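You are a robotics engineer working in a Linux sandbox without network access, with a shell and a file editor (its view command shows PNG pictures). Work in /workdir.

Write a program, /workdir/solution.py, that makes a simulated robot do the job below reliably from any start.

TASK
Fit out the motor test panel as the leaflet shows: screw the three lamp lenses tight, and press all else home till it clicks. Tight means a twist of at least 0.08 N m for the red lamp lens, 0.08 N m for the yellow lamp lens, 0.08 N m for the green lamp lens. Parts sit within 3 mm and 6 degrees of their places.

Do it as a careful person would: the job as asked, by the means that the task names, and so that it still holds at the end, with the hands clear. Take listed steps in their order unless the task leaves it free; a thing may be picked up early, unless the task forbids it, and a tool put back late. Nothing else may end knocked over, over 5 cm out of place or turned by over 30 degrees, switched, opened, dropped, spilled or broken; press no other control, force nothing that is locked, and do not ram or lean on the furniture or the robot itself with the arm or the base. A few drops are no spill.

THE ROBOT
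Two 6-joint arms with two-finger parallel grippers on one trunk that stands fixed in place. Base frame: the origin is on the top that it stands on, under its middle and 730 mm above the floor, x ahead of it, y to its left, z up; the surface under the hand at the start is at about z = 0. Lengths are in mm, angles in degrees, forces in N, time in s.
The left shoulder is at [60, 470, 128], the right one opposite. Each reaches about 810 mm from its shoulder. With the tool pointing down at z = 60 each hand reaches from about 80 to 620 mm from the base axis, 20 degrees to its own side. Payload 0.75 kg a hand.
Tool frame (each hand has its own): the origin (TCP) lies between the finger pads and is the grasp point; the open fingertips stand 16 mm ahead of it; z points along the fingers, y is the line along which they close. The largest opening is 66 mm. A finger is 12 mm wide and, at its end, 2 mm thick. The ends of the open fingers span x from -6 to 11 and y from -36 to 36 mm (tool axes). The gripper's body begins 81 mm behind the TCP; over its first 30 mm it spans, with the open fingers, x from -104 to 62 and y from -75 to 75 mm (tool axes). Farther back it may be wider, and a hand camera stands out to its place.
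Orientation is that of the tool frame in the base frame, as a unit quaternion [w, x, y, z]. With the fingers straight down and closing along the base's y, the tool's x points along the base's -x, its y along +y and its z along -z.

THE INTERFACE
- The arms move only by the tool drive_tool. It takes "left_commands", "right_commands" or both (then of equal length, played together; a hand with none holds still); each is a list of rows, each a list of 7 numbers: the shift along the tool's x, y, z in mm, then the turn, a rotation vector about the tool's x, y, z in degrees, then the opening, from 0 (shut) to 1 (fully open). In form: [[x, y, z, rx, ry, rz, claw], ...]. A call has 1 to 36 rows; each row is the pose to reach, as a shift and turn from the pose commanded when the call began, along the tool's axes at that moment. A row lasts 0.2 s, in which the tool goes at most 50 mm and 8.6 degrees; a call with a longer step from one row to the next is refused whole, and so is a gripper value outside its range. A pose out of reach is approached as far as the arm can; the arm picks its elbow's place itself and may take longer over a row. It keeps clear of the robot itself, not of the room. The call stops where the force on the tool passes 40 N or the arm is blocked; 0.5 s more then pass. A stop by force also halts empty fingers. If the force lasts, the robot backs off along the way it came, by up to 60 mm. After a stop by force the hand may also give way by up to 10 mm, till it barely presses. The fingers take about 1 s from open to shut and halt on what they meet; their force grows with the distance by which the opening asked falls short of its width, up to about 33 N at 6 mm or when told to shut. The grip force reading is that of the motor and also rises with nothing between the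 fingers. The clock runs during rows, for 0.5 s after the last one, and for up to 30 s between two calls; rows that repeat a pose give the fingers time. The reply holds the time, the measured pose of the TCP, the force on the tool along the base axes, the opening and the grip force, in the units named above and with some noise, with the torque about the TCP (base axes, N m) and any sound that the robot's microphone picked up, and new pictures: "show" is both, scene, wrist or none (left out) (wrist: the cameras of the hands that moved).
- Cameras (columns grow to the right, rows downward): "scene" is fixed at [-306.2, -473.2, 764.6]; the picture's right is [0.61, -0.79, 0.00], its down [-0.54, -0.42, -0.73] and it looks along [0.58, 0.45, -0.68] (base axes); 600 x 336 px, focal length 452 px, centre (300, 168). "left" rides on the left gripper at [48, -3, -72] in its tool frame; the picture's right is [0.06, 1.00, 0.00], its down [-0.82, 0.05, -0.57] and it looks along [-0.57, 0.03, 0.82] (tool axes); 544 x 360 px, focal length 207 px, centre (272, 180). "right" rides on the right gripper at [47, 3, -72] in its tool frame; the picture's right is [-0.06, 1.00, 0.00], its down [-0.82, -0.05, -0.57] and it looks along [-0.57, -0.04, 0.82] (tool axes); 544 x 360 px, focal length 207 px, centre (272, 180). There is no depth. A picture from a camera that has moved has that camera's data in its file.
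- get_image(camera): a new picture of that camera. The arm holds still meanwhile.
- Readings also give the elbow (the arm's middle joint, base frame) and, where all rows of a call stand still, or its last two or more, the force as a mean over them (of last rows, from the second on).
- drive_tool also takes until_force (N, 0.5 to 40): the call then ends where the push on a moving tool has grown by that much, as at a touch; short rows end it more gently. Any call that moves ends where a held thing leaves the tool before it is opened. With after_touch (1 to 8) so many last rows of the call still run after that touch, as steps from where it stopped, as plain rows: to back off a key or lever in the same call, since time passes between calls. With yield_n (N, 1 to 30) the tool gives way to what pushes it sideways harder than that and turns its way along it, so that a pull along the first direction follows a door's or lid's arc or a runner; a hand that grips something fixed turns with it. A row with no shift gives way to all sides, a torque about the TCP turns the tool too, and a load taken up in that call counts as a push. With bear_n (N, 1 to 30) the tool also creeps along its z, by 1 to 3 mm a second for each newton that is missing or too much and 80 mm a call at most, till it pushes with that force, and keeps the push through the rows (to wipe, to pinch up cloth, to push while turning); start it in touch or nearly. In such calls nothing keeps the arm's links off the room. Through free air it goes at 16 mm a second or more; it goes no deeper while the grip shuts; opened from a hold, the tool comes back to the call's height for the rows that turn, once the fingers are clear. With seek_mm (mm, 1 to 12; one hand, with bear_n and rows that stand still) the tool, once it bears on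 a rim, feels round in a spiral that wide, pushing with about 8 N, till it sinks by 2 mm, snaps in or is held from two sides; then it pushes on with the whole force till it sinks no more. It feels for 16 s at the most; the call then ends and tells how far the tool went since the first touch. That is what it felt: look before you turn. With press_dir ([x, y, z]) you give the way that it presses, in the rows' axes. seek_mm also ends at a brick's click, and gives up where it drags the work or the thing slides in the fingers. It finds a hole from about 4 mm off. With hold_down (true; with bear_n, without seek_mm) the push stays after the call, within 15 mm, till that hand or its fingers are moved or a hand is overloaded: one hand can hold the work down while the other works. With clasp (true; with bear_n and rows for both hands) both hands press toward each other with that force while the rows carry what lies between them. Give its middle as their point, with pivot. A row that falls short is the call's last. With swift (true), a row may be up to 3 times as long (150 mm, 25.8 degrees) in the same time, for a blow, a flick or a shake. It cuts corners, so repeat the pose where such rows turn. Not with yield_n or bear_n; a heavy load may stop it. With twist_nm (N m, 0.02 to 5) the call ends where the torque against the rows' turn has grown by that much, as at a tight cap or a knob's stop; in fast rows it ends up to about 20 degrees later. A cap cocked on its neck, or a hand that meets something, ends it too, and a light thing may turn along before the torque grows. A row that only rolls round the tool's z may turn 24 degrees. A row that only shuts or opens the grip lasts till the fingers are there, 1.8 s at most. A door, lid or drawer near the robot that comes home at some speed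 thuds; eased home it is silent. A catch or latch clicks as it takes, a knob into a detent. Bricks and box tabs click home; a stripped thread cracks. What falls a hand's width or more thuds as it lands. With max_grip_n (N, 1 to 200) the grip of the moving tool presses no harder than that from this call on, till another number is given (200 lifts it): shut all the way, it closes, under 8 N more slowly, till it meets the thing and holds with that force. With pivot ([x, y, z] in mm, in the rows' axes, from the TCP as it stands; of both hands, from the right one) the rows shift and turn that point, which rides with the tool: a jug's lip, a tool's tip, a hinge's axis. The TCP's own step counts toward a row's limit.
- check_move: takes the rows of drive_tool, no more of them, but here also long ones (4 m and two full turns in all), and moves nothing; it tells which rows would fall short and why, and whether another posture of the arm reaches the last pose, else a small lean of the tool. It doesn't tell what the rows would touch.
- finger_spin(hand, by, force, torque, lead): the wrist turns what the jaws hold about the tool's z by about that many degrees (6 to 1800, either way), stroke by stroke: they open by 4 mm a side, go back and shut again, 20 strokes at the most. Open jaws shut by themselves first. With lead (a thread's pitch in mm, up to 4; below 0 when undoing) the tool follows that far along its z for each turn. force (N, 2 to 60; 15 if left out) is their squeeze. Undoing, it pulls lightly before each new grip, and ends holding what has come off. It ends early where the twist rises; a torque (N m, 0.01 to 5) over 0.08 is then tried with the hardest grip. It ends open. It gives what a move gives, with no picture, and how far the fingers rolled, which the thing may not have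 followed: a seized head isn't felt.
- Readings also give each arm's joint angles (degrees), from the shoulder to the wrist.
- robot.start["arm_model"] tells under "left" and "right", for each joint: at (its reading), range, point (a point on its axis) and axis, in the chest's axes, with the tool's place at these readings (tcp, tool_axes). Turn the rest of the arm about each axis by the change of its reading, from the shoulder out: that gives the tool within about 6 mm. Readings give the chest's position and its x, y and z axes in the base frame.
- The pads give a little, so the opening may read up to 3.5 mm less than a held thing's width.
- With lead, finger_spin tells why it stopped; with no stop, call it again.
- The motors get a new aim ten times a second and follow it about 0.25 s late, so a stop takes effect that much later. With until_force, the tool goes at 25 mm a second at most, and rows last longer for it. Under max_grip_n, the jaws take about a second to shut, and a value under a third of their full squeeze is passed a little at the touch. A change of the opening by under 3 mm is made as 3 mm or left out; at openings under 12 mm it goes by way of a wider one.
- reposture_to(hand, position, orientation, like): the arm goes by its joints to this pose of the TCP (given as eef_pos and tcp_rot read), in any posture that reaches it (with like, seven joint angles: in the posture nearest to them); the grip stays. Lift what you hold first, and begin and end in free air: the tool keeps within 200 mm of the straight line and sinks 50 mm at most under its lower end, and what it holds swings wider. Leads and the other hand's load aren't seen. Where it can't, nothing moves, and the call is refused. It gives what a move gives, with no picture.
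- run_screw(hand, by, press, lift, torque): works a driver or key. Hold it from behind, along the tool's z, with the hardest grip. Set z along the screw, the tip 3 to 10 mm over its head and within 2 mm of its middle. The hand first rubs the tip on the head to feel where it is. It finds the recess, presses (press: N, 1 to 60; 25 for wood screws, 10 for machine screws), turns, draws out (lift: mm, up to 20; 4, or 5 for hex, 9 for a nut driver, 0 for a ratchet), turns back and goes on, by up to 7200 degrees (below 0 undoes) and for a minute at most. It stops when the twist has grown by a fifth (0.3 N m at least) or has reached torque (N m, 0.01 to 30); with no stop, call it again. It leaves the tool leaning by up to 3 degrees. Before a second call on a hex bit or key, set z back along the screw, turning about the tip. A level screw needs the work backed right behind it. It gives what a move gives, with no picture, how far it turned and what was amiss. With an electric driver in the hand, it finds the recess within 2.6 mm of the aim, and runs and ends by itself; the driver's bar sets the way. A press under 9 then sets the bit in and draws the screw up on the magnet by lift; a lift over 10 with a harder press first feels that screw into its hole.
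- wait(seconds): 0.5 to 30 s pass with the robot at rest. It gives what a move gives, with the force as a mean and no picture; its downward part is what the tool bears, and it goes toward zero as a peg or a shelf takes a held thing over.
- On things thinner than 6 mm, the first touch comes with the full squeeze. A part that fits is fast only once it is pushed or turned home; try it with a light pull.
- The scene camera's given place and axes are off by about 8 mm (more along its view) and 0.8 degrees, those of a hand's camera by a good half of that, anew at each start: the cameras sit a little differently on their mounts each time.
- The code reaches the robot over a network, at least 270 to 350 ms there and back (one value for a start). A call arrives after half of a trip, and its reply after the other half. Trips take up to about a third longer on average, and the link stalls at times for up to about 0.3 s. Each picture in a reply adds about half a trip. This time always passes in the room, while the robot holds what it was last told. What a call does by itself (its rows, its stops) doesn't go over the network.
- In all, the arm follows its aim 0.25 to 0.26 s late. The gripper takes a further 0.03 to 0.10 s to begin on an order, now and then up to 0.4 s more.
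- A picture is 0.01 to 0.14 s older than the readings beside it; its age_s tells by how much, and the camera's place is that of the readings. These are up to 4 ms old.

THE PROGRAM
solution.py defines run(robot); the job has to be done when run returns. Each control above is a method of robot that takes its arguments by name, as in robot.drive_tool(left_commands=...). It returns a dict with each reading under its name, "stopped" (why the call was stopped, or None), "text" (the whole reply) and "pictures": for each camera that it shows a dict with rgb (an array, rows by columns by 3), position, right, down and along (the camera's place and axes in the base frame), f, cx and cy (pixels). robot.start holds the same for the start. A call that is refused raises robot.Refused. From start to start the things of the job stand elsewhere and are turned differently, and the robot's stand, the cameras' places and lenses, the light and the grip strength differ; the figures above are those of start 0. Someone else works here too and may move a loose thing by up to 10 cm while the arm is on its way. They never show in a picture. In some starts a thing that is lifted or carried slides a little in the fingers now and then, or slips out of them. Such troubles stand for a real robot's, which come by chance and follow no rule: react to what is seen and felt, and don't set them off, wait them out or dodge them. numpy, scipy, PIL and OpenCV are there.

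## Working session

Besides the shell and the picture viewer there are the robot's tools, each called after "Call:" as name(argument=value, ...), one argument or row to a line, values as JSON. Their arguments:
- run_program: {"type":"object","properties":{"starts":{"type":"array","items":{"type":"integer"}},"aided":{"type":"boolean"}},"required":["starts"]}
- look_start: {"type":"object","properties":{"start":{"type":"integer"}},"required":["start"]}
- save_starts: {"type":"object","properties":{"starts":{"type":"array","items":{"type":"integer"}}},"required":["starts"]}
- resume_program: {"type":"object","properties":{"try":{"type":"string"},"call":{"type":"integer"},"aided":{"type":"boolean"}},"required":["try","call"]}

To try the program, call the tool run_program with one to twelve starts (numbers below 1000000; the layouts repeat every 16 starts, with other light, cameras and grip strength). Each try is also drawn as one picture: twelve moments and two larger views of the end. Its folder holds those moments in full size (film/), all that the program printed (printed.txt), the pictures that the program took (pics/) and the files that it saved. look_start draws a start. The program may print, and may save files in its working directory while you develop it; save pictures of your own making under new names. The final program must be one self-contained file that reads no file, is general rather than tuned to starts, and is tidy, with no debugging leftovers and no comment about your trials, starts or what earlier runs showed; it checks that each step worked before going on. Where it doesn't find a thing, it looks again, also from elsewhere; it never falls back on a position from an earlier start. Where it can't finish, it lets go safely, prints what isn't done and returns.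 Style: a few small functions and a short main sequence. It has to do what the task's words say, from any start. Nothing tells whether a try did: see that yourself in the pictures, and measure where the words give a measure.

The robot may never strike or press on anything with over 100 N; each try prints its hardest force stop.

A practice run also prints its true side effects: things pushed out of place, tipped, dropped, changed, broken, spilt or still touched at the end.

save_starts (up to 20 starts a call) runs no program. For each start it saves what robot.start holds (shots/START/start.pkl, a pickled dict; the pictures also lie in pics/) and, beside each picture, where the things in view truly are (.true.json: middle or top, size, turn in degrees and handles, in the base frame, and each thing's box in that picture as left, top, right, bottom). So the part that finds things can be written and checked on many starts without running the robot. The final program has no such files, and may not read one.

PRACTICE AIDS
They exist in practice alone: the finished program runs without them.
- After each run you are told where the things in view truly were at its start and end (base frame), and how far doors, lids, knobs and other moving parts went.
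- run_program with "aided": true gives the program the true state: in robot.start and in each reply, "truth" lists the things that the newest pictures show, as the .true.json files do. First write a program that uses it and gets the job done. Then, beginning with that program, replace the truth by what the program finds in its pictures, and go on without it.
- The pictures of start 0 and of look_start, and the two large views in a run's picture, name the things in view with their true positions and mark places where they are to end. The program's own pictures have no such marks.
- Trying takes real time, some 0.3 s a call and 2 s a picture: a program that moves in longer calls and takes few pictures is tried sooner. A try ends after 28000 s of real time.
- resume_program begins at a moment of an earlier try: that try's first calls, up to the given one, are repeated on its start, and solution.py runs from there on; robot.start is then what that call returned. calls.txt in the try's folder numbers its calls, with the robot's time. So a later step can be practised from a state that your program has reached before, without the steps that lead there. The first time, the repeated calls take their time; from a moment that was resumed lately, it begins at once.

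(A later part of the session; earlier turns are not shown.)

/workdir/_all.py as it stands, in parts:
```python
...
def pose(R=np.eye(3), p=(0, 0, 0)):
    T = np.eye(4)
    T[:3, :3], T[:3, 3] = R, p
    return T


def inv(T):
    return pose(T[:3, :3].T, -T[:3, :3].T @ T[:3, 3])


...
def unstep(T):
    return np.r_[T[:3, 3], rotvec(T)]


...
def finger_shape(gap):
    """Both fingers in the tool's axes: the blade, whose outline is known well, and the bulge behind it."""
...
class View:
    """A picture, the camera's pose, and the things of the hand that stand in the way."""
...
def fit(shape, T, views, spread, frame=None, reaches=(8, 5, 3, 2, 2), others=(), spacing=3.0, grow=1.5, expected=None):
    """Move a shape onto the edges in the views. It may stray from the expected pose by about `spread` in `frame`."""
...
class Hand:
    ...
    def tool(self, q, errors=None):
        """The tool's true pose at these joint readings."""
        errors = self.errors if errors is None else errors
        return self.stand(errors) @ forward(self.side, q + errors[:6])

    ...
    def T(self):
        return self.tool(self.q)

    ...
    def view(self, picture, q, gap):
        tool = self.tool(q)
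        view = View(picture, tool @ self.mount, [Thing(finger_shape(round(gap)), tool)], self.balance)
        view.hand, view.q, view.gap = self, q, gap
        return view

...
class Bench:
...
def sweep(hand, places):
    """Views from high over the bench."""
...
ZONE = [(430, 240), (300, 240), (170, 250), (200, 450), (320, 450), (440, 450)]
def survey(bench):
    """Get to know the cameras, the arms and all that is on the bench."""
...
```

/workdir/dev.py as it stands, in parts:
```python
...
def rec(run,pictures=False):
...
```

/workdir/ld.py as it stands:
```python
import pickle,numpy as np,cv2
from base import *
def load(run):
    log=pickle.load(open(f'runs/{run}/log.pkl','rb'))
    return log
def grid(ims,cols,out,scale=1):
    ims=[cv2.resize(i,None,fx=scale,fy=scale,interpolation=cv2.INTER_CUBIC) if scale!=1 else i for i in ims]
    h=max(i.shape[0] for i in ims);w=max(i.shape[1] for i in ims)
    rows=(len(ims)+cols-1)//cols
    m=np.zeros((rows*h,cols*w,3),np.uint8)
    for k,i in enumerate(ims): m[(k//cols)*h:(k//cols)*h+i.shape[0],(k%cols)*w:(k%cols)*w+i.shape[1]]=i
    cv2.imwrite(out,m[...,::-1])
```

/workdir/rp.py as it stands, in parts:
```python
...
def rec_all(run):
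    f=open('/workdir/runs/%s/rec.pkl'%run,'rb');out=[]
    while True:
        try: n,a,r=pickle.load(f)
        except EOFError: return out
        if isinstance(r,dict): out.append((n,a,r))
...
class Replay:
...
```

```bash
cd /workdir; cat src/k_look.py src/l_handle.py
```

```text
# ---------------------------------------------------------------- going about and looking
def park(bench, hand):
    """Take a hand out of the other one's way."""
    home = hand.joints(pointing_down((270, hand.side * 440, 260)))
    if np.abs(hand.q - home)[:3].max() > 8:
        hand.fly(Space(bench.things()).route(hand, home, hand.gap))


def travel(bench, hand, T, gap=None, show='none'):
    if hand.other.side * hand.other.T[1, 3] < 330 - min(hand.side * T[1, 3], 0) and hand.side * T[1, 3] < 330:
        park(bench, hand.other)
    hand.goal = hand.joints(T)
    hand.fly(Space(bench.things()).route(hand, hand.goal, max(hand.gap, gap or 0)), gap, show)


def look_from(bench, hand, T, gap=FULL_GAP):
    travel(bench, hand, T, gap, 'wrist')
    return hand.look()


def viewpoints(bench, hand, place, distance):
    """Tool poses from which the hand's camera has a clear view of a place, with their joint positions."""
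    turns = [pointing_down((0, 0, 0), yaw, lean) for yaw in range(0, 360, 30) for lean in (0, 18, -18, 35, -35)]
    tools = np.array([shifted(T, place - apply(T, (12, aside, distance))) for T in turns for aside in (-55, 0, 55)])
    qs = hand.joints(tools)
    good = np.flatnonzero((joint_room(qs) > 3) & (Space(bench.things()).free_room(hand, qs, FULL_GAP) > 5))
    fixtures = [thing for thing in bench.fixtures() if thing not in bench.boards.values()]
    good = [k for k in good if not any(thing.shape.blocks(apply(inv(thing.T), (tools[k] @ hand.mount)[:3, 3]), apply(inv(thing.T), [place + 12 * Z]), 0)
                                       for thing in fixtures)]
    return tools[good], qs[good]


def look_at(bench, place, distance=85, count=2):
    """Views of a place from different sides, by the hand that is nearer to it if that can."""
    hands = sorted(bench.hands, key=lambda hand: hand.side * (40 - place[1]))
    for hand, farther in itertools.product(hands, (0, 45)):
        tools, qs = viewpoints(bench, hand, place, distance + farther)
        if len(tools) >= 2 * count:
            break
    else:
        return []
    sights, views = unit((tools @ hand.mount)[:, :3, 3] - place), []
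    cost = 150 * (1 + tools[:, 2, 2]) + 150 * np.maximum(0.85 - sights[:, 2], 0) + 40 * hand.setbacks_near(qs)
    cost += bench.chance.uniform(0, 12, len(tools))
    for _ in range(count):
        k = np.argmin(cost + np.abs(qs - hand.q).max(1) / 3)
        views.append(look_from(bench, hand, tools[k]))
        cost = cost + 4 * np.maximum(34 - angle(sights, sights[k]), 0)
    return views


def sight_panel(bench, view, reach=0):
    """Use a view of the panel to refine what is known about the arms."""
    guess = slide(PANEL, bench.panel.T, [view], reach, spacing=6)[1] if reach else bench.panel.T
    return bench.sight(view, fit_panel(view, [guess], bench.standing()))


def panel_shift(bench, found, places):
    """How far a fit has the panel from where it was taken to be, at these places on it."""
    return np.linalg.norm((apply(found.T, places) - apply(bench.panel.T, places))[..., :2], axis=-1).max()


def follow_panel(bench, hand):
    """Look for the panel from above, round the place where it was. Returns how far it has been moved."""
    (x, y), yaw = bench.panel.T[:2, 3], rotvec(bench.panel.T)[2]
    tools, qs = viewpoints(bench, hand, bench.panel.middle, 175)
    aside = np.abs(apply(inv(bench.panel.T), (tools @ hand.mount)[:, :3, 3])[:, :2] / (70, 100)).max(1)
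    cost = 100 * np.maximum(aside, 1) + np.abs(qs - hand.q).max(1) / 3 + 40 * hand.setbacks_near(qs)
    for k in np.argsort(cost)[:12:3]:
        view = look_from(bench, hand, tools[k], None)
        found = fit_panel(view, [bench.panel.T], bench.standing())
        if found.match < 0.75:
            guesses = hunt(PANEL, (x - 120, x + 120), (y - 120, y + 120), yaw + np.arange(-24, 25, 4), [view])
            found = fit_panel(view, [bench.panel.T, *guesses], bench.standing())
        moved = panel_shift(bench, found, [(*at, SOCKET_TOP) for at in LAMP_PLACES + RELAY_PLACES + RING_PLACES])
        note('from above', found.match, found.count, moved, unstep(found.T), unstep(bench.panel.T))
        if found.match > 0.6 and found.count > 120:
            if moved > 2.3:
                note('PANEL MOVED')
                bench.move_panel(levelled(found.T))
            bench.sight(view, found)
            return moved
    raise Trouble('the panel is not to be seen')


def check_panel(bench, view):
    """Make sure that the panel is where it was. Its sides mirror the table, so only a look from above can tell that it is not."""
    hand, here = view.hand, view.hand.T
    place, allowed = apply(inv(bench.panel.T), here[:3, 3] * (1, 1, 0) + SOCKET_TOP * Z), 3.9 - 2.5 * here[2, 2] ** 2
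    found = fit_panel(view, [bench.panel.T], bench.standing())
    note('panel', found.match, found.count, apply(found.T, place) - apply(bench.panel.T, place))
    if found.count > 120 and (found.match < 0.5 or panel_shift(bench, found, place) > allowed):
        if follow_panel(bench, hand) > 8:
            raise Trouble('the panel was not where it had been')
        travel(bench, hand, here)
    if found.match > 0.78 or panel_shift(bench, found, place) < allowed:
        bench.sight(view, found)


def sweep(hand, places):
    """Views from high over the bench."""
    views = []
    for x, y in places:
        hand.fly([hand.joints(pointing_down((x, hand.side * y, 270)))], FULL_GAP, 'wrist')
        views.append(hand.look())
    return views


def meet_panel(bench, hand):
    """Find the panel from above, then look at it from enough sides to know the arm."""
    for place in ((300, 90), (260, 30), (340, 150), (290, 0), (240, 170), (350, 70)):
        view = sweep(hand, [place])[0]
        xs, ys = [bench.panel.T[k, 3] + np.array([-60, 60]) for k in (0, 1)] if bench.panel else [(200, 420), (-180, 240)]
        if bench.sight(view, fit_panel(view, hunt(PANEL, xs, ys, (-10, -6, -2, 2, 6, 10), [view]))):
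            break
    else:
        raise Trouble(f'the {hand.name} hand does not find the panel')
    bench.balance(hand, [hand.renewed(view)])
    bench.leaflet = bench.leaflet or Thing(LEAFLET, pose(p=bench.panel.T[:3, 3] + 245 * X))
    tools, qs = viewpoints(bench, hand, apply(bench.panel.T, (-15, hand.side * 30, 45)), 115)
    seen, views = [view.q], []
    for _ in range(8):
        novelty = np.min([np.minimum(np.linalg.norm((qs - q) * (1, 1, 1, 1.5, 1.5, 0.7), axis=1), 60) for q in seen], 0)
        k = np.argmax(novelty - np.abs(qs - hand.q).max(1) / 8)
        seen.append(qs[k])
        view = look_from(bench, hand, tools[k])
        views += [view] if sight_panel(bench, view, 15) else []
        if len(views) == 4:
            return bench.balance(hand, [hand.renewed(view) for view in views])
    raise Trouble(f'the {hand.name} camera does not show the panel clearly')


ZONE = [(430, 240), (300, 240), (170, 250), (200, 450), (320, 450), (440, 450)]


def survey(bench):
    """Get to know the cameras, the arms and all that is on the bench."""
    views = []
    for hand in bench.hands:
        own = sweep(hand, ZONE)
        hand.find_mount(own)
        views += own
    for hand in bench.hands:
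        meet_panel(bench, hand)
        views += sweep(hand, [(420, 110), (150, 110)])
        hand.fly([hand.joints(pointing_down((270, hand.side * 440, 260)))])
    for view in views:
        sight_panel(bench, view.hand.renewed(view), 8)
    views = [view.hand.renewed(view) for view in views]
    bench.find_furniture(views)
    bench.find_lost(views)
    note('survey', [part.kind.name for part in bench.parts if part.state == 'lost'], [unstep(thing.T) for thing in bench.fixtures()[1:]])


def stands_in(part, T, proud=None):
    """Whether a part stands straight in or over the seat at T, and no higher than so much. A fuse that slopes lies on an end stop."""
    off, tilt = part.T[:3, 3] - T[:3, 3], angle(part.T[:3, 2], T[:3, 2])
    straight = min(tilt, 180 - tilt) < (4 if off[2] > 2 else 12) if part.kind is FUSE else tilt < 12
    return straight and np.linalg.norm(off[:2]) < 4 and off[2] < (proud or part.kind.entry + 3)


def found_in_seat(bench, part, seat, proud=None):
    """Whether a part that was taken to be loose stands in its seat after all."""
    if not bench.on_panel(part.middle):
        return False
    follow_panel(bench, min(bench.hands, key=lambda hand: hand.side * hand.T[1, 3]))
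    return stands_in(part, bench.panel.T @ seat, proud)


def seek(bench, part, seat):
    """Look for a lost part where it was last, then farther and farther from there. It may have dropped into its seat."""
    side = 1 if part.kind in (BLACK_CAPACITOR, WHITE_CAPACITOR, FUSE, COVER) else -1
    last = (bench.boards[side] if part.T is None else part).middle * (1, 1, 0) + 20 * Z
    places = sorted(np.array(list(itertools.product((150, 310, 470), range(-640, 641, 160), [20.0]))), key=lambda place: np.linalg.norm(place - last))
    views = []
    for place in [last] + places:
        views += look_at(bench, place, 160)
        bench.find_lost(views[-4:], (6, PANEL_TOP + 4) if part.T is not None else (6,))
        note('seek', part.kind.name, place, part.state)
        if part.state != 'lost':
            part.state = 'placed' if found_in_seat(bench, part, seat) else 'loose'
            return
    bench.false_finds = []
    raise Trouble(f'the {part.kind.name} is nowhere to be seen')


# ---------------------------------------------------------------- taking up and putting down
class Load(Thing):
    """A part in the fingers: its pose in the tool's axes, and the pictures that show it lying so."""

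    def __init__(self, part, T, width):
        super().__init__(part.shape, T)
        self.part, self.width, self.views, self.tries_left = part, width, [], 3


def miss(bench, part, views):
    """A part is not where it was taken to be; it may show elsewhere in the same views."""
    part.state = 'lost'
    bench.find_lost(views)
    raise Trouble(f'the {part.kind.name} is not where it was')


def locate(bench, part):
    """Look closely at a part and at its neighbours."""
    views, place = look_at(bench, part.middle), apply(part.T, part.shape[0].middle)
    found = search(part.kind, place, bench.floor(place), views, bench.things(part), [part.T]) if views else Fit(part.T)
    note('locate', part.kind.name, found.match, found.count, apply(found.T, part.shape.middle), angle(found.T[:3, 2], Z), apply(found.T, part.shape.middle) - part.middle, views=views, things=[Thing(part.shape, found.T)])
    if not bench.believes(part.kind, found, views):
        bench.false_finds.append((part.kind, part.middle))
        miss(bench, part, views)
    part.T = rested(part.shape, found.T)
    for other in bench.standing(part):
        if other.state == 'loose' and np.linalg.norm(other.middle - part.middle) < 110:
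            found = fit_part(other.kind, other.T, views, bench.things(other), (4, 4, 1.5, 5, 5, 10))
            other.T = rested(other.shape, found.T) if found.match > 0.6 and found.count > 60 else other.T


def has_slid(stays, slid, fall):
    """Whether a part fits clearly better in a new place in the fingers. Less is asked if it went the way that things fall."""
    better = slid.score > stays.score + (0 if slid.match > stays.match + 0.15 else 25)
    return better and slid.match > (0.5 if angle(fall, -Z) < 35 else 0.66)


def look_in_hand(hand, view):
    """Fit the held part to a view from the hand's own camera. Earlier views count too, unless it has slid since.
    Returns whether it can be made out at all; if not, it has swung or twisted in the fingers."""
    load = hand.load
    if not hand.holds(load.width):
        raise Trouble(f'the {load.part.kind.name} is not held as it was')
    new = View(view.picture, hand.mount, [Thing(finger_shape(round(load.width)), np.eye(4))], hand.balance)
    sight = unit(load.middle - hand.mount[:3, 3])
    frame = pose(rot(angle(Z, sight) * unit(np.cross(Z, sight))), 8 * Z)
    swing = 0 if load.part.kind in LENSES else 18  # a lens mirrors its surroundings, so its tilt can't be read from its outline

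    def fitted(guesses, views, spread, reaches=(10, 7, 5, 3, 2, 2)):
        tries = [fit(load.shape, T, views, spread, frame, reaches, spacing=4, grow=1) for T in guesses]
        return max(tries, key=lambda found: found.score - 0.3 * abs(rotvec(found.T @ inv(load.T))[1]))

    slides = [pose(rot(turn * Y), (x, 0, z + 10)) @ pose(p=-10 * Z) for x, z, turn in itertools.product((-5, 5), (-5, 5), {-swing, 0, swing})]
    slid = fitted([T @ load.T for T in [np.eye(4), *slides]], [new], (3, 0.7, 3, 2, 1 + swing / 4, 2))
    if load.part.kind.stands:
        slid = fitted([slid.T @ pose(rot(turn * Z)) for turn in (0, 90, -90)], [new], (3, 0.7, 3, 2, 5, 2))
    kept = fitted([load.T], load.views + [new], (2, 0.7, 0.1, 2, 1 + swing / 4, 2))
    stays = fitted([kept.T], [new], [0.01] * 6, [2])
    note('in hand', kept.match, stays.match, stays.count, slid.match, slid.count, unstep(kept.T @ inv(load.T)), unstep(slid.T @ inv(load.T)), views=[new], things=[Thing(load.shape, kept.T)])
    if has_slid(stays, slid, hand.T[:3, :3] @ (apply(slid.T, load.shape.middle) - load.middle)):
        note('SLID', views=[new], things=[Thing(load.shape, slid.T)])
        load.T, load.views = slid.T, [new]
    elif stays.match > 0.4 or not load.views:
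        load.T, load.views = kept.T, load.views[-2:] + [new]
    view.in_hand.append(Thing(load.shape, hand.T @ load.T))
    return stays.match + slid.match > (0.3 if load.part.kind in (FUSE, COVER) else 0.6) or load.part.setbacks > 3


def pick(bench, part, hand, tool, width, gap):
    """Take a part up, after a last look at it."""
    view = look_from(bench, hand, shifted(tool, HOVER * Z), gap)
    last = fit_part(part.kind, part.T, [view], bench.things(part), (2, 2, 1, 3, 3, 5))
    moved = apply(last.T, part.shape.middle) - part.middle
    note('last look', last.match, last.count, moved, views=[view], things=[Thing(part.shape, last.T)])
    if last.count > 20 and last.match < 0.3:
        miss(bench, part, [view])
    part.T, tool = last.T, shifted(tool, moved * (1, 1, 0.5))
    if np.linalg.norm(moved) > 4:
        raise Trouble(f'the {part.kind.name} has moved')
    hand.line(shifted(tool, 22 * Z))
    hand.line(tool, 60)
    if hand.T[2, 3] > tool[2, 3] + 6:
        raise Trouble(f'the fingers met something on their way to the {part.kind.name}')
    hand.settle(tool, 1.3)
    note('at grip', pose_gap(tool, hand.T), hand.force)
    hand.set_gap(0)
    note('shut', hand.gap, width, pose_gap(tool, hand.T), hand.force)
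    if not hand.holds(width):
        raise Trouble(f'the grip on the {part.kind.name} missed')
    centred = shifted(inv(hand.T) @ part.T, -(inv(hand.T) @ tool)[1, 3] * Y)
    hand.load, part.state, part.turned, part.was_home = Load(part, centred, width), 'held', 0, False
    try:
        hand.line(shifted(hand.T, HOVER * Z), show='wrist')
    except Trouble:
        if bench.on_panel(part.middle):  # it is fast in its socket, and must not be hauled on
            hand.load, part.state = None, 'lost'
        raise
    if not look_in_hand(hand, hand.look()):
        put_down(hand, shifted(tool, 6 * Z), gap)
        raise Trouble(f'the {part.kind.name} came up askew')


def let_go(hand, gap, state):
    """Open the fingers, and take them off the part."""
    part = hand.load.part
    part.T, part.state, hand.load = hand.T @ hand.load.T, state, None
    hand.set_gap(gap)
    hand.line(shifted(hand.T, HOVER * Z))


def put_down(hand, tool, gap):
    hand.line(shifted(tool, 11 * Z))
    hand.settle(shifted(tool, 11 * Z), 1.3)
    hand.line(shifted(tool, -1 * Z), 25)
    hand.push(tool, 2)
    hand.push(tool, 0)
    note('put down', pose_gap(tool, hand.T), hand.force)
    let_go(hand, gap, 'loose')


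def easiest(bench, part, tools, width):
    """The hand and the one of these tool poses that is easiest to come down to, with the opening for it."""
    ways = [(cost + 4 * (1 + tool[2, 2]), hand, tool, gap) for hand in bench.hands
            for tool, cost, gap in zip(tools, *reach_and_room(hand, np.array(tools), width, Space(bench.things(part))))]
    cost, *way = min(ways, key=lambda way: way[0])
    if np.isinf(cost):
        raise Trouble(f'no hand gets at the {part.kind.name}')
    return way


def touch_top(bench, part):
    """Set two fingertips on top of a part, in line with its length. Returns the hand, its pose and the point between them."""
    corners = apply(part.T, part.shape.corners)
    top, across = np.r_[part.middle[:2], corners[:, 2].max()], min(range(0, 180, 3), key=lambda yaw: np.ptp(corners @ rot(yaw * Z) @ X))
    turns = [pointing_down((0, 0, 0), across + yaw, lean) for yaw in (0, 180) for lean in (0, 12, -12, 25, -25, 40, -40)]
    hand, tool, _ = easiest(bench, part, [shifted(T, top - apply(T, (3.5, 0, 16))) for T in turns], 8)
    travel(bench, hand, shifted(tool, HOVER * Z), 18)
    hand.line(shifted(tool, 8 * Z))
    hand.settle(shifted(tool, 8 * Z), 1)
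    hand.line(shifted(tool, -3 * Z), 20)
    return hand, tool, top


def drag_clear(bench, part):
    """Draw a hemmed-in part toward the open, with the fingertips on its top."""
    space, points = Space(bench.things(part)), apply(part.T, skin(part.shape.corners, 4))

    def in_the_way(way):
        return sum(weight * np.maximum(-2 - space.above(points + share * way, margin), 0).sum()
                   for share, margin, weight in ((0.3, 0, 1), (0.6, 0, 1), (1, 0, 1), (1, 2, 0.1)))

    way = min((20 * rot(turn * Z) @ X for turn in bench.chance.permutation(range(0, 360, 15))), key=in_the_way)
    hand, tool, top = touch_top(bench, part)
    for share, force in ((0, 4), (1, 4), (1, 0)):
        hand.push(shifted(tool, share * way), force, top + share * way)
        note('drag', way, pose_gap(tool, hand.T), hand.force)
    part.T = shifted(part.T, (hand.T - tool)[:3, 3] * (1, 1, 0))
    hand.line(shifted(hand.T, HOVER * Z))
```

```bash
cd /workdir; cat src/y_rec.py x3.py rp.py t28.py a3.py dev.py; head -40 runs/016_start99/notes.txt | cut -c1-250
```

```text
import os, pickle, time
np.set_printoptions(suppress=True, precision=2, linewidth=200)
START = int(os.getcwd().split('start')[-1].split('_')[0]) if 'start' in os.getcwd() else -1
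REC = None
NOTE_N = [0]


def _dots(im, v, things, M):
    for t in things:
        s = outline(t.shape, t.T, v, spacing=2)
        if not len(s):
            continue
        u, _ = v.pixels(apply(t.T, s[:, :3]))
        g, su = find_edges(t.shape, s, u, v, 2)
        for p, a, b in zip(u @ M[:, :2].T + M[:, 2], g, su):
            cv2.circle(im, tuple(np.round(p).astype(int)), 1, (0, 255, 255) if abs(a) < .8 and b > .3 else (255, 0, 255), -1)
    return im


def _crop(v, things, w=50, size=240):
    uv, z = v.pixels(things[0].middle[None])
    w = max(w * .7, np.linalg.norm(np.ptp(things[0].shape.corners, axis=0)) * .65)
    sc = size / (2 * v.f * w / max(z[0], 30))
    M = np.array([[sc, 0, size / 2 - sc * uv[0, 0]], [0, sc, size / 2 - sc * uv[0, 1]]])
    im = np.clip(255 * (np.clip(v.rgb * v.balance, 0, 255) / 255) ** .8, 0, 255).astype(np.uint8)
    return _dots(cv2.warpAffine(im, M, (size, size), flags=cv2.INTER_CUBIC), v, things, M)


def note(*what, views=(), things=()):
    text = ' '.join(('%.2f' % w if isinstance(w, (float, np.floating)) else ' '.join(str(w).split()).replace('[ ', '[')) for w in what)
    line = '%d %.0fs %s' % (REC.n if REC else 0, REC.clock if REC else 0, text)
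    if REC and REC.live:
        open('notes.txt', 'a').write(line + '\n')
    else:
        print(line)
    for v in views:
        os.makedirs('n', exist_ok=True)
        im = _crop(v, things)
        cv2.putText(im, line[:34], (2, 12), 0, .42, (255, 255, 255))
        NOTE_N[0] += 1
        cv2.imwrite('n/%04d_%04d.jpg' % (REC.n if REC else 0, NOTE_N[0]), im[..., ::-1])


class Recorder:
    """Logs every call and its reply."""
    live = True

    def __init__(self, robot):
        global REC
        REC, self.robot, self.n, self.clock, self.Refused = self, robot, 0, 0, robot.Refused
        self.file, self.start, self.truth = open('rec.pkl', 'wb'), robot.start, {}
        self.keep('start', {}, robot.start)

    def keep(self, name, args, reply):
        slim = dict(reply) if isinstance(reply, dict) else reply
        if isinstance(reply, dict):
            self.clock = reply.get('clock', self.clock)
            slim['pictures'] = {k: {**p, 'rgb': cv2.imencode('.png', np.asarray(p['rgb']))[1]} for k, p in (reply.get('pictures') or {}).items()}
            self.truth = reply.get('truth', self.truth)
            extra = [l for l in reply.get('text', '').split('\n') if l and not l.startswith(("stops so far", 'left_', 'right_', 'clock', 'chest', 'left joints', 'right joints'))]
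            if extra and name not in ('start', 'get_image'):
                note('   >', name, ' | '.join(e[:260] for e in extra if 'picture' not in e and 'truth' not in e[:8])) if any('picture' not in e and 'truth' not in e[:8] for e in extra) else None
        pickle.dump((name, args, slim), self.file)
        self.file.flush()

    def __getattr__(self, name):
        def call(**args):
            try:
                reply = getattr(self.robot, name)(**args)
            except self.robot.Refused as refusal:
                note('   > REFUSED', name, refusal)
                self.keep(name, args, str(refusal))
                raise
            self.n += 1
            self.keep(name, args, reply)
            return reply
        return call


def save_state(bench, tag):
    index = {id(t): k for k, t in enumerate(bench.hands)}
    state = dict(hands=[{k: v for k, v in h.__dict__.items() if k not in ('robot', 'reply', 'load', 'other')} for h in bench.hands],
                 parts=[{k: v for k, v in p.__dict__.items() if k not in ('kind', 'shape', 'found')} for p in bench.parts], panel=bench.panel.T, leaflet=bench.leaflet.T,
                 boards={k: b.T for k, b in bench.boards.items()}, sightings=[(index[id(s[0])], s[1], *s[3:]) for s in bench.sightings])
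    pickle.dump(state, open('state_%d.pkl' % REC.n, 'wb'))


def load_state(robot, path):
    state, bench = pickle.load(open(path, 'rb')), Bench.__new__(Bench)
    bench.parts = [Part(kind) for kind in LEAFLET_ORDER for _ in kind.seats]
    for p, d in zip(bench.parts, state['parts']):
        p.__dict__.update(d)
    bench.robot = robot
    bench.hands, bench.false_finds, bench.chance = [], [], np.random.default_rng(0)
    for d in state['hands']:
        h = Hand.__new__(Hand)
        h.__dict__.update({'shunned': [], 'goal': d['q'], 'aim_known': True, **d}, robot=robot, reply={}, clicked=False, load=None)
        bench.hands.append(h)
    bench.hands[0].other, bench.hands[1].other = reversed(bench.hands)
    bench.trunk, bench.panel, bench.leaflet = Thing(TRUNK, np.eye(4)), Thing(PANEL, state['panel']), Thing(LEAFLET, state['leaflet'])
    bench.boards = {1: Thing(FUSE_BOARD, state['boards'][1]), -1: Thing(RELAY_BOARD, state['boards'][-1])}
    bench.sightings = [(bench.hands[s[0]], s[1], bench.panel, *s[2:]) for s in state['sightings']]
    return bench


LIMIT, ONLY = 2600, None
BENCH = []
_Bench, _run, _survey, _fit_out = Bench, run, survey, fit_out


class Bench(_Bench):
    def __init__(self, robot):
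        super().__init__(robot)
        BENCH.append(self)


def fit_out(bench, kind, seat):
    save_state(bench, kind.name)
    if REC.clock > LIMIT or (ONLY and kind not in ONLY):
        return
    try:
        _fit_out(bench, kind, seat)
    except Trouble as trouble:
        note('GIVE UP', trouble)
        hands_off(bench)


def run(robot):
    _run(Recorder(robot))
"""a robot that replays a recording"""
import pickle,cv2
def rec_all(run):
    f=open('/workdir/runs/%s/rec.pkl'%run,'rb');out=[]
    while True:
        try: n,a,r=pickle.load(f)
        except EOFError: return out
        if isinstance(r,dict): out.append((n,a,r))
class Done(BaseException): pass
def full(x): return dict(x,pictures={k:{**p,'rgb':cv2.imdecode(p['rgb'],1)} for k,p in x['pictures'].items()})
class Replay:
    class Refused(Exception): pass
    def __init__(s,r,n=0,last=10**6): s.r,s.n,s.last=r,n,last; s.start=full(r[n][2])
    def __getattr__(s,name):
        def call(**a):
            s.n+=1
            if s.n>s.last or s.n>=len(s.r) or s.r[s.n][0]!=name: raise Done
            return full(s.r[s.n][2])
        return call
import dev
from dev import *
from rp import *
def note(*w,**k):
    if w[0]=='   find' and w[1]=='fuse cover': print('    %.2f %d'%w[2:4],w[4])
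    if w[0]=='survey': print('  lost',w[1])
dev.note=note
for run in sys.argv[1:]:
    print(run,flush=True)
    B=Bench(Replay(rec_all(run))); survey(B)
from dev import *
notes_pic(sys.argv[1],int(sys.argv[2]),int(sys.argv[3]),cols=int(sys.argv[4]) if len(sys.argv)>4 else 6)
"""development helpers: loads the src parts into one namespace"""
import glob,pickle,os,sys,time,json
_src=''.join(open(f).read() for f in sorted(glob.glob('/workdir/src/[a-y]_*.py')))
open('/workdir/_all.py','w').write(_src)
exec(compile(_src,'/workdir/_all.py','exec'),globals())
from ld import grid,load
np.set_printoptions(suppress=True,precision=2,linewidth=200)
def rgb8(v,gamma=1.): return np.clip(255*(np.clip(v.rgb*v.balance,0,255)/255)**gamma,0,255).astype(np.uint8)
def dots(im,v,things,M,others=(),spacing=1.5):
    for t in things:
        s=outline(t.shape,t.T,v,[o for o in others if o is not t],spacing=spacing)
        if not len(s): continue
        u,_=v.pixels(apply(t.T,s[:,:3]));g,su=find_edges(t.shape,s,u,v,2)
        for p,a,b in zip(u@M[:,:2].T+M[:,2],g,su): cv2.circle(im,tuple(np.round(p).astype(int)),1,(0,255,255) if abs(a)<.8 and b>.3 else (255,0,255),-1)
    return im
def draw(v,things,scale=2,gamma=.9,others=()):
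    M=np.array([[scale,0,(scale-1)/2],[0,scale,(scale-1)/2]],float)
    return dots(cv2.warpAffine(rgb8(v,gamma),M,(int(544*scale),int(360*scale)),flags=cv2.INTER_CUBIC),v,things,M,others,5/scale)
def crop(v,things,c=None,w=45,size=260,others=(),gamma=.9):
    c=things[0].middle if c is None else c
    uv,z=v.pixels(c[None]);r=v.f*w/z[0];sc=size/(2*r)
    M=np.array([[sc,0,size/2-sc*uv[0,0]],[0,sc,size/2-sc*uv[0,1]]])
    return dots(cv2.warpAffine(rgb8(v,gamma),M,(size,size),flags=cv2.INTER_CUBIC),v,things,M,others,max(1.5,5/sc))
def rec(run,pictures=False):
    f=open('/workdir/runs/%s/rec.pkl'%run,'rb');out=[]
    while True:
        try: n,a,r=pickle.load(f)
        except EOFError: return out
        if isinstance(r,dict):
            if pictures:
                for p in r['pictures'].values(): p['rgb']=cv2.imdecode(p['rgb'],1)
            out.append((n,a,r))
def notes_pic(run,lo,hi,out='v/a.png',cols=7):
    fs=[f for f in sorted(glob.glob('/workdir/runs/%s/n/*.jpg'%run)) if lo<=int(os.path.basename(f)[:4])<=hi]
    grid([cv2.imread(f)[...,::-1] for f in fs],cols,out)
def top_view(B,c,w=90,size=420,tools=(),apart=()):
    sp=Space(B.things(*apart));im=np.zeros((size,size,3),np.uint8)+(60,90,70);sc=size/(2*w)
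    px=lambda P:np.round(np.c_[size/2-(P[:,1]-c[1])*sc,size/2-(P[:,0]-c[0])*sc]).astype(np.int32)
    im=im.astype(np.uint8);ps=[(apply(t.T,t.shape[k].points),t) for t in B.things() for k in t.shape.solids]
    for P,t in sorted(ps,key=lambda x:x[0][:,2].max()):
        z=P[:,2].max();col=(int(min(255,90+z*3)),)*3 if not hasattr(t,'kind') else (int(min(255,120+z*3)),90,60)
        h=cv2.convexHull(px(P));cv2.fillConvexPoly(im,h,col);cv2.polylines(im,[h],True,(0,0,0))
    for T,g in tools:
        for p in px(apply(T,both_fingers(FINGERTIP,g))): cv2.circle(im,tuple(p),1,(0,255,255),-1)
    return im
def replay_views(run,calls,state=None):
    r=rec(run,True)
    fs=sorted(glob.glob('/workdir/runs/%s/state_*.pkl'%run),key=lambda f:int(f.split('_')[-1][:-4]))
    f=[f for f in fs if int(f.split('_')[-1][:-4])<=(state or calls[0])][-1]
    B=load_state(None,f); vs=[]
    for i in calls:
        x=r[i][2]
        for h in B.hands:
            if h.name in x['pictures']:
                h.read(x); vs.append(h.view(x['pictures'][h.name],h.q,h.gap))
    return B,vs,r
30 91s find red lamp lens 0.95 72 [249.25 -385.62 21.13] 3.36
30 91s tinted red lamp lens 0.95 0.99
30 91s find link plug 0.84 150 [469.8 -431.5 8.35] 86.40
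30 91s tinted link plug 0.84 0.98
30 91s find link plug 0.75 154 [405.6 -330.39 16.07] 86.09
30 91s tinted link plug 0.75 0.94
30 91s find link plug 0.66 145 [275.24 -311.52 15.83] 88.05
30 91s tinted link plug 0.66 0.89
30 91s find fuse 0.61 268 [372.17 206.37 14.61] 93.04
30 91s tinted fuse 0.61 0.55
30 91s find fuse 0.45 123 [531.66 -48.19 7.1 ] 94.79
30 91s tinted fuse 0.45 0.00
30 91s find fuse 0.45 245 [256.6 317.82 12.42] 94.60
30 91s tinted fuse 0.45 0.54
30 91s find fuse 0.41 201 [272.96 430.9 6.72] 85.75
30 91s tinted fuse 0.41 0.49
30 91s find orange relay 0.72 261 [218.02 -260.01 25.11] 105.59
30 91s tinted orange relay 0.72 0.71
30 91s find orange relay 0.24 186 [303.35 -263.11 21.85] 99.85
30 91s find orange relay 0.14 175 [292.28 -229.43 20.39] 93.63
30 91s find yellow lamp lens 0.82 74 [285.23 -242.99 20.47] 4.58
30 91s tinted yellow lamp lens 0.82 0.94
30 91s find black capacitor 0.58 310 [248.91 252.31 27.86] 91.36
30 91s tinted black capacitor 0.58 0.78
30 91s find black capacitor 0.47 280 [251.14 251.78 25.47] 97.56
30 91s find yellow lamp lens 0.01 65 [272.91 295.03 18.43] 0.06
30 91s find green lamp lens 0.74 79 [443.79 -259.69 21.62] 10.22
30 91s tinted green lamp lens 0.74 0.94
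30 91s find blue timer 0.78 202 [343.64 -265.71 25.34] 89.64
30 91s tinted blue timer 0.78 0.89
30 91s find white capacitor 0.75 251 [417.63 246.44 20.78] 90.45
30 91s tinted white capacitor 0.75 0.88
30 91s find fuse cover 0.65 351 [388.61 372.65 27.5 ] 1.28
30 91s tinted fuse cover 0.65 0.29
30 91s find fuse cover 0.42 288 [387.1 -152.88 17.33] 12.75
30 91s find fuse cover 0.27 321 [266.59 149.64 20.01] 9.90
30 91s find fuse cover 0.23 418 [415.41 -378.74 19.04] 4.76
30 91s find fuse cover 0.22 339 [286.39 -160.44 23.42] 6.85
30 91s find fuse cover 0.20 480 [414.47 -353.95 26.43] 12.59
30 91s find fuse cover 0.18 405 [378.32 -241.93 31.55] 2.40
```

```bash
cd /workdir; cat > t29.py <<'E'
import dev
from dev import *
from rp import *
def note(*w,**k): pass
dev.note=note
_fit=dev.fit
def find_mount(self, views):
    bare, fingers = [View(view.picture, self.mount) for view in views], finger_shape(round(views[0].gap))
    tries = [_fit(fingers, pose(p=self.mount[:3, :3] @ (a, b, 0)), bare, (3, 3, 6, 0.3, 0.3, 0.3), self.mount, (16, 12, 8, 5, 3, 2),
                 spacing=8, expected=np.eye(4)) for a, b in ((0, 0), (4, 4), (4, -4), (-4, 4), (-4, -4))]
    for t in tries: print('   mount',self.name,'%.2f'%t.match,t.count,unstep(inv(self.mount)@inv(t.T)@self.mount))
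    self.mount = inv(max(tries, key=lambda found: found.match).T) @ self.mount
Hand.find_mount=find_mount
_s=Bench.sight
def sight(self,view,found):
    r=_s(self,view,found)
    print('  sight',view.hand.name,'%.2f'%found.match,found.count,r,unstep(found.T),view.hand.errors)
    return r
Bench.sight=sight
Bench.find_furniture=lambda s,v:None
Bench.find_lost=lambda s,v:None
for run in sys.argv[1:]:
    print(run,flush=True)
    B=Bench(Replay(rec_all(run))); survey(B)
    for hand,q,panel,cam,w in B.sightings:
        off=inv(hand.tool(q)@hand.mount)@panel.T@cam
        print(hand.name,unstep(off),np.linalg.norm(w@unstep(off)))
E
python t29.py 016_start99
```

```text
016_start99
   mount left 0.50 570 [ -4.01   4.05 -14.12   0.02  -0.07  -0.11]
   mount left 0.81 618 [-7.   -4.92 -4.26  0.09  1.6  -1.24]
   mount left 0.48 558 [ -4.16   5.98 -16.03   0.05  -0.04  -0.15]
   mount left 0.67 618 [ 3.75 -4.58 -6.77 -0.27 -1.25  0.99]
   mount left 0.27 672 [ 6.86  2.32  4.6  -0.04  0.04 -0.08]
   mount right 0.63 642 [-1.88 -1.98  3.85 -0.13 -0.84  0.55]
   mount right 0.93 666 [-4.95 -3.92 10.46 -0.3  -0.07 -0.14]
   mount right 0.93 666 [-4.95 -3.92 10.46 -0.3  -0.08 -0.14]
   mount right 0.48 540 [  1.09   0.97 -13.09  -0.05  -0.07   0.06]
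   mount right 0.24 636 [ 2.44  0.69  1.28 -0.29 -0.01 -0.15]
  sight left 0.84 515 True [317.83  -8.2   -9.28  -1.02   2.39  -0.65] [ 0.78 -0.39 -0.37 -2.16  0.86 -1.55 -1.66 -1.96  1.21 -0.08 -0.75 -0.32]
  sight left 0.85 560 True [331.87  -3.43   4.05   0.95   0.24  -1.13] [ 0.02  0.6  -0.28 -2.61 -1.3  -0.   -0.09  0.   10.41  0.42 -0.66 -0.01]
  sight left 0.95 396 True [340.73  -3.03  -1.87  -0.94   0.16   0.08] [ 0.01  1.38 -1.62 -2.45 -0.7   0.25 -0.    0.   13.1   0.73 -0.72 -0.  ]
  sight left 0.87 393 True [348.86  -6.29   2.04  -0.5   -0.99   0.52] [ 0.01  0.83 -0.5  -2.52 -0.69  1.04  0.   -0.01 12.02  0.51 -0.81 -0.  ]
  sight left 0.92 583 True [339.01  -2.07  -3.58   0.43  -0.55   0.99] [ 0.01  1.09 -0.34 -2.28 -0.78  1.07  0.01  0.   12.66  0.24 -1.08 -0.  ]
  sight right 0.75 528 True [347.08  10.29   3.22   1.32  -2.13  -5.52] [ 0.28  0.11  0.46 -2.1   1.31 -3.16  0.24 -0.3   0.48 -0.13 -0.77  0.23]
  sight right 0.94 513 True [331.96   8.45   7.48   1.2   -3.55   0.05] [-1.25  0.08 -0.18  0.51  1.62 -7.95  1.03 -0.25  0.45  0.04  0.49 -1.02]
  sight right 0.94 438 True [340.01  -1.09  -0.09   0.84  -0.14   0.6 ] [-0.26  0.1   0.01  1.05  2.57 -5.68  6.05 -3.87  0.07 -0.01 -0.34 -0.12]
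  sight right 0.87 538 True [327.81  -3.08  -0.08   0.1   -0.32   0.13] [-0.22  0.35 -0.09  1.08  2.58 -5.52  5.97 -4.34  1.16  0.05 -0.34 -0.1 ]
  sight right 0.88 474 True [326.98  -3.11  -0.05   0.03   0.08   0.02] [-0.22  0.35 -0.17  1.08  2.61 -5.52  5.96 -4.4   1.09  0.01 -0.34 -0.1 ]
  sight left 0.89 187 True [331.46  -2.57  -1.59  -0.09  -0.98  -0.11] [ 0.72  0.89 -0.03 -2.22 -0.75  0.89 -5.83  3.69 11.47  0.1  -1.12 -0.29]
  sight left 0.90 435 True [329.56  -3.36   1.02  -0.04  -0.44  -0.11] [ 0.64  0.65  0.18 -2.19 -0.69  0.79 -5.62  3.06 10.38  0.09 -1.1  -0.26]
  sight left 0.82 266 True [325.17  -3.     0.84   0.2   -0.31  -0.15] [ 0.66  0.54  0.33 -2.22 -0.68  0.89 -5.46  2.95 10.08  0.04 -1.11 -0.27]
  sight left 0.94 63 False [330.05   2.23   3.1    0.15  -0.63  -0.51] [ 0.66  0.54  0.33 -2.22 -0.68  0.89 -5.46  2.95 10.08  0.04 -1.11 -0.27]
  sight left 0.96 89 False [331.9    1.8    1.06  -0.26  -0.68  -0.4 ] [ 0.66  0.54  0.33 -2.22 -0.68  0.89 -5.46  2.95 10.08  0.04 -1.11 -0.27]
  sight left 0.98 28 False [332.02   2.27  -1.63  -0.    -0.88  -0.43] [ 0.66  0.54  0.33 -2.22 -0.68  0.89 -5.46  2.95 10.08  0.04 -1.11 -0.27]
  sight right 0.88 266 True [328.    -2.13  -0.59  -0.08   0.09   0.07] [-0.26  0.33 -0.11  1.12  2.62 -5.59  5.53 -2.72  0.86  0.04 -0.37 -0.12]
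  sight right 0.87 351 True [327.68  -2.06  -0.25  -0.09   0.03   0.07] [-0.28  0.34 -0.11  1.13  2.61 -5.64  5.56 -2.64  0.79  0.07 -0.38 -0.12]
  sight right 0.77 182 True [327.06  -2.     0.19  -0.1    0.18   0.25] [-0.28  0.33 -0.1   1.13  2.61 -5.64  5.57 -2.61  0.76  0.07 -0.37 -0.12]
  sight right 0.58 51 False [325.6   -4.95   1.59   0.03  -0.39   0.55] [-0.28  0.33 -0.1   1.13  2.61 -5.64  5.57 -2.61  0.76  0.07 -0.37 -0.12]
  sight right 0.93 162 True [326.48  -3.97  -2.05  -0.47  -0.17   0.27] [-0.28  0.58 -0.13  1.16  2.61 -5.61  5.55 -2.73  1.    0.23 -0.49 -0.12]
  sight right 0.80 60 False [326.69  -4.53   0.92   0.06  -0.11   0.19] [-0.28  0.58 -0.13  1.16  2.61 -5.61  5.55 -2.73  1.    0.23 -0.49 -0.12]
  sight left 0.96 370 True [330.17  -3.42   0.36  -0.03  -0.62  -0.4 ] [ 0.6   0.83 -0.14 -2.2  -0.46  0.85 -5.8   3.01 10.29  0.08 -1.09 -0.25]
  sight left 0.82 195 True [323.96  -2.67  -2.11   0.35  -0.04   0.04] [ 0.58  0.77  0.01 -2.28 -0.48  0.82 -5.66  2.68 10.38 -0.03 -1.05 -0.24]
  sight right 0.92 333 True [330.85   0.87   0.93  -0.     0.19  -0.03] [-0.34  0.65 -0.3   1.17  2.71 -5.64  5.63 -2.74  0.81  0.21 -0.49 -0.15]
  sight right 0.85 350 True [327.63  -0.96   0.25  -0.02   0.01   0.07] [-0.33  0.63 -0.27  1.17  2.72 -5.62  5.64 -2.75  0.73  0.22 -0.5  -0.14]
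left [ 0.59  2.65  0.36  0.26 -0.01 -0.05] 3.7318913011672956
left [ 1.08 -2.31 -2.19  0.   -0.35  0.05] 12.862834083099676
left [-2.16 -3.14 -3.03 -0.63 -0.43 -0.11] 15.879959285014262
left [-0.06 -1.3   0.33 -0.64 -0.12  0.1 ] 6.22243246299616
left [-1.97  5.55 -1.11  0.15  0.12 -0.02] 19.415274097983442
right [-0.16 -0.81  0.06 -0.15  0.05 -0.02] 0.9013395028949333
right [-0.17  0.29 -0.18  0.01  0.15  0.03] 2.1940020538766967
right [-0.4  -0.05  0.18 -0.02  0.15  0.09] 1.4376264913183034
right [ 0.63 -0.22  0.48 -0.14 -0.16  0.04] 2.9084492291683737
right [-0.03 -0.15  0.17 -0.13  0.11 -0.03] 1.9162077795818386
left [-1.96  2.6  -0.19  0.65  0.19  0.14] 3.888308512758761
left [ 0.12  0.17  0.09  0.27 -0.01  0.04] 3.3316107669413904
left [ 1.53  1.92  3.17  0.29 -0.2  -0.14] 3.5331225958869967
right [ 0.75 -1.03 -1.12 -0.22 -0.08  0.01] 1.430299494961666
right [ 0.1  -0.9  -0.07 -0.12  0.04  0.02] 0.9095246999227902
right [ 0.4  -2.07  0.58 -0.2   0.02  0.2 ] 1.111170034969438
right [ 0.49 -1.07  1.37  0.04  0.16  0.31] 2.7936268182567443
left [ 1.03 -0.24  0.39  0.52  0.22 -0.28] 7.780714558728103
left [ 2.28  3.98  1.23  0.08 -0.3  -0.13] 7.51332411927817
right [-2.6  -3.28 -1.41 -0.2   0.05 -0.01] 9.244662259544356
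right [-0.5   0.22  0.48  0.    0.    0.05] 1.3933929669198568
```

```bash
cd /workdir; cat > t30.py <<'E'
import dev
from dev import *
from rp import *
def first(run,n):
    f=open('/workdir/runs/%s/rec.pkl'%run,'rb');out=[]
    while len(out)<n:
        a=pickle.load(f)
        if isinstance(a[2],dict): out.append(a)
    return out
def mounts(self,views,starts):
    bare, fingers = [View(view.picture, self.mount) for view in views], finger_shape(round(views[0].gap))
    return [fit(fingers, pose(p=self.mount[:3, :3] @ s), bare, (3, 3, 6, 0.3, 0.3, 0.3), self.mount, (16, 12, 8, 5, 3, 2),
                 spacing=8, expected=np.eye(4)) for s in starts]
for run in sys.argv[1:]:
    B=Bench(Replay(first(run,20)))
    for hand in B.hands:
        own=sweep(hand,ZONE)
        t0=time.time()
        old=mounts(hand,own,[(0,0,0),(4,4,0),(4,-4,0),(-4,4,0),(-4,-4,0)])
        t1=time.time()
        new=mounts(hand,own,list(itertools.product((-7,0,7),(-7,0,7),(-8,8))))
        f=lambda t:'%.2f %s'%(t.match,unstep(inv(hand.mount)@inv(t.T)@hand.mount))
        b=max(new,key=lambda t:t.match)
        print(run,hand.name,f(max(old,key=lambda t:t.match)),'|',f(b),sum(t.match>b.match-.02 for t in new),'%.1fs'%(t1-t0),flush=True)
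E
python t30.py $(ls runs | grep "^01[56]")
```

```text
015_start80 left 0.87 [ 1.06  5.82 -8.8  -0.31 -0.17  0.16] | 0.87 [ 1.06  5.82 -8.8  -0.31 -0.17  0.16] 3 0.3s
015_start80 right 0.91 [ 1.65  0.72 -5.   -0.42 -0.63  0.07] | 0.91 [ 1.64  0.72 -5.01 -0.42 -0.62  0.07] 7 0.3s
015_start84 left 0.96 [-1.79 -2.76 -1.   -0.09 -0.1  -0.09] | 0.96 [-1.79 -2.76 -1.   -0.09 -0.1  -0.09] 8 0.4s
015_start84 right 0.88 [-2.67  1.38  6.25 -0.25  0.1   0.16] | 0.88 [-2.67  1.38  6.25 -0.25  0.1   0.16] 5 0.3s
015_start88 left 0.95 [ 2.06 -0.15  2.08 -0.36 -0.14  0.39] | 0.95 [ 2.06 -0.15  2.08 -0.36 -0.14  0.39] 6 0.2s
015_start88 right 0.90 [ 0.98 -0.61  1.89  0.34  0.33  0.36] | 0.90 [ 0.98 -0.61  1.89  0.34  0.33  0.36] 6 0.4s
015_start89 left 0.94 [-3.43  1.47 -3.25 -0.05  0.13 -0.39] | 0.94 [-3.43  1.47 -3.25 -0.06  0.13 -0.39] 7 0.3s
015_start89 right 0.88 [-1.82  0.25 -6.71 -0.08  0.05  0.11] | 0.88 [-1.83  0.25 -6.69 -0.09  0.05  0.12] 4 0.3s
015_start90 left 0.93 [ 0.81 -1.41  2.44  0.26  0.49  0.31] | 0.93 [ 0.81 -1.41  2.44  0.26  0.49  0.31] 7 0.2s
015_start90 right 0.89 [ 1.66 -1.16 -7.77 -0.16  0.01  0.01] | 0.89 [ 1.66 -1.17 -7.76 -0.16  0.01  0.01] 7 0.4s
015_start91 left 0.97 [-0.43 -3.68  3.2  -0.    0.65 -0.19] | 0.97 [-0.43 -3.68  3.2  -0.    0.65 -0.19] 8 0.3s
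015_start91 right 0.91 [-1.28  3.11  1.07  0.11 -0.33  0.02] | 0.91 [-1.28  3.11  1.07  0.1  -0.33  0.02] 4 0.3s
015_start92 left 0.96 [-1.59 -0.73  3.67 -0.   -0.13  0.18] | 0.96 [-1.59 -0.73  3.67 -0.   -0.13  0.18] 9 0.3s
015_start92 right 0.88 [ -1.64   0.86 -10.91  -0.5   -0.62  -0.51] | 0.88 [ -1.64   0.86 -10.91  -0.5   -0.62  -0.51] 5 0.3s
015_start93 left 0.91 [-1.86  1.55 -5.83  0.2   0.47  0.11] | 0.91 [-1.87  1.56 -5.82  0.2   0.48  0.11] 7 0.3s
015_start93 right 0.93 [ 1.25 -2.69  5.73 -0.02  0.01 -0.13] | 0.93 [ 1.26 -2.69  5.73 -0.02  0.   -0.13] 7 0.3s
015_start94 left 0.93 [ 1.08 -1.67 -9.34  0.    0.09 -0.65] | 0.93 [ 1.09 -1.68 -9.33  0.    0.09 -0.65] 6 0.3s
015_start94 right 0.91 [ 0.65 -3.77  6.29 -0.18 -0.25  0.06] | 0.91 [ 0.65 -3.77  6.29 -0.18 -0.25  0.06] 9 0.3s
015_start95 left 0.93 [-0.82  2.09 -3.63  0.25  0.37  0.16] | 0.93 [-0.82  2.09 -3.63  0.25  0.37  0.16] 7 0.3s
015_start95 right 0.91 [-0.28 -2.84 12.37 -0.22 -0.29 -0.06] | 0.91 [-0.28 -2.83 12.37 -0.21 -0.3  -0.06] 5 0.3s
016_start100 left 0.93 [-5.06  4.72  0.36 -0.06 -0.02 -0.49] | 0.93 [-5.06  4.72  0.36 -0.06 -0.02 -0.49] 5 0.3s
016_start100 right 0.92 [ 1.05 -4.03  1.08  0.45  0.07 -0.  ] | 0.92 [ 1.05 -4.02  1.08  0.45  0.07 -0.  ] 8 0.3s
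016_start101 left 0.87 [ 2.54  5.74 -8.04 -0.56 -0.04  0.15] | 0.87 [ 2.54  5.74 -8.04 -0.56 -0.04  0.15] 2 0.3s
016_start101 right 0.88 [ 1.9  -2.03  5.58 -0.16 -0.35  0.08] | 0.88 [ 1.9  -2.03  5.57 -0.16 -0.35  0.08] 9 0.4s
016_start102 left 0.92 [ 0.37  0.46 -3.63 -0.28  0.48 -0.12] | 0.92 [ 0.38  0.46 -3.63 -0.28  0.48 -0.12] 8 0.3s
016_start102 right 0.94 [-1.94 -1.91 -3.49 -0.38 -0.27  0.28] | 0.94 [-1.94 -1.91 -3.49 -0.38 -0.27  0.28] 7 0.3s
016_start103 left 0.97 [ 1.01 -3.21  0.52 -0.19  0.21 -0.15] | 0.97 [ 1.01 -3.21  0.52 -0.19  0.21 -0.15] 10 0.3s
016_start103 right 0.92 [2.59 0.53 3.68 0.29 0.43 0.12] | 0.92 [2.6  0.53 3.67 0.29 0.43 0.12] 6 0.3s
016_start104 left 0.91 [-0.58  4.1  -2.71 -0.5   0.35  0.47] | 0.91 [-0.58  4.1  -2.71 -0.5   0.35  0.47] 5 0.3s
016_start104 right 0.87 [ 1.03  5.62 -1.46  0.17 -0.53  0.37] | 0.87 [ 1.03  5.62 -1.46  0.17 -0.53  0.37] 4 0.3s
016_start105 left 0.94 [ 1.6   0.89  1.44 -0.27 -0.04 -0.26] | 0.94 [ 1.6   0.89  1.45 -0.27 -0.04 -0.26] 6 0.4s
016_start105 right 0.87 [ 4.64 -2.29 16.2   0.02 -0.13 -0.47] | 0.87 [ 4.64 -2.29 16.2   0.02 -0.13 -0.47] 5 0.4s
016_start96 left 0.90 [ -1.01   1.05 -11.2    0.04   0.42   0.05] | 0.90 [ -1.02   1.05 -11.2    0.04   0.42   0.05] 4 0.2s
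016_start96 right 0.94 [-2.65 -2.84  1.49  0.2  -0.26 -0.23] | 0.94 [-2.65 -2.84  1.49  0.21 -0.26 -0.23] 7 0.2s
016_start97 left 0.92 [-1.63  4.14 -2.64  0.17  0.28 -0.16] | 0.92 [-1.63  4.13 -2.64  0.17  0.28 -0.16] 5 0.3s
016_start97 right 0.88 [ 2.12  0.38 11.23 -0.14  0.14 -0.28] | 0.88 [ 2.12  0.38 11.23 -0.14  0.14 -0.28] 4 0.3s
016_start98 left 0.94 [ 0.03 -0.39  1.66 -0.11 -0.01 -0.22] | 0.94 [ 0.02 -0.39  1.66 -0.11 -0.01 -0.22] 6 0.3s
016_start98 right 0.94 [-0.96 -3.01 -0.48  0.27 -0.2   0.1 ] | 0.94 [-0.96 -3.   -0.49  0.27 -0.2   0.1 ] 7 0.3s
016_start99 left 0.81 [-7.   -4.92 -4.26  0.09  1.6  -1.24] | 0.90 [ -1.23  -1.72 -16.24   0.06  -0.    -0.04] 3 0.3s
016_start99 right 0.93 [-4.95 -3.92 10.46 -0.3  -0.08 -0.14] | 0.93 [-4.95 -3.93 10.46 -0.3  -0.07 -0.14] 5 0.3s
```

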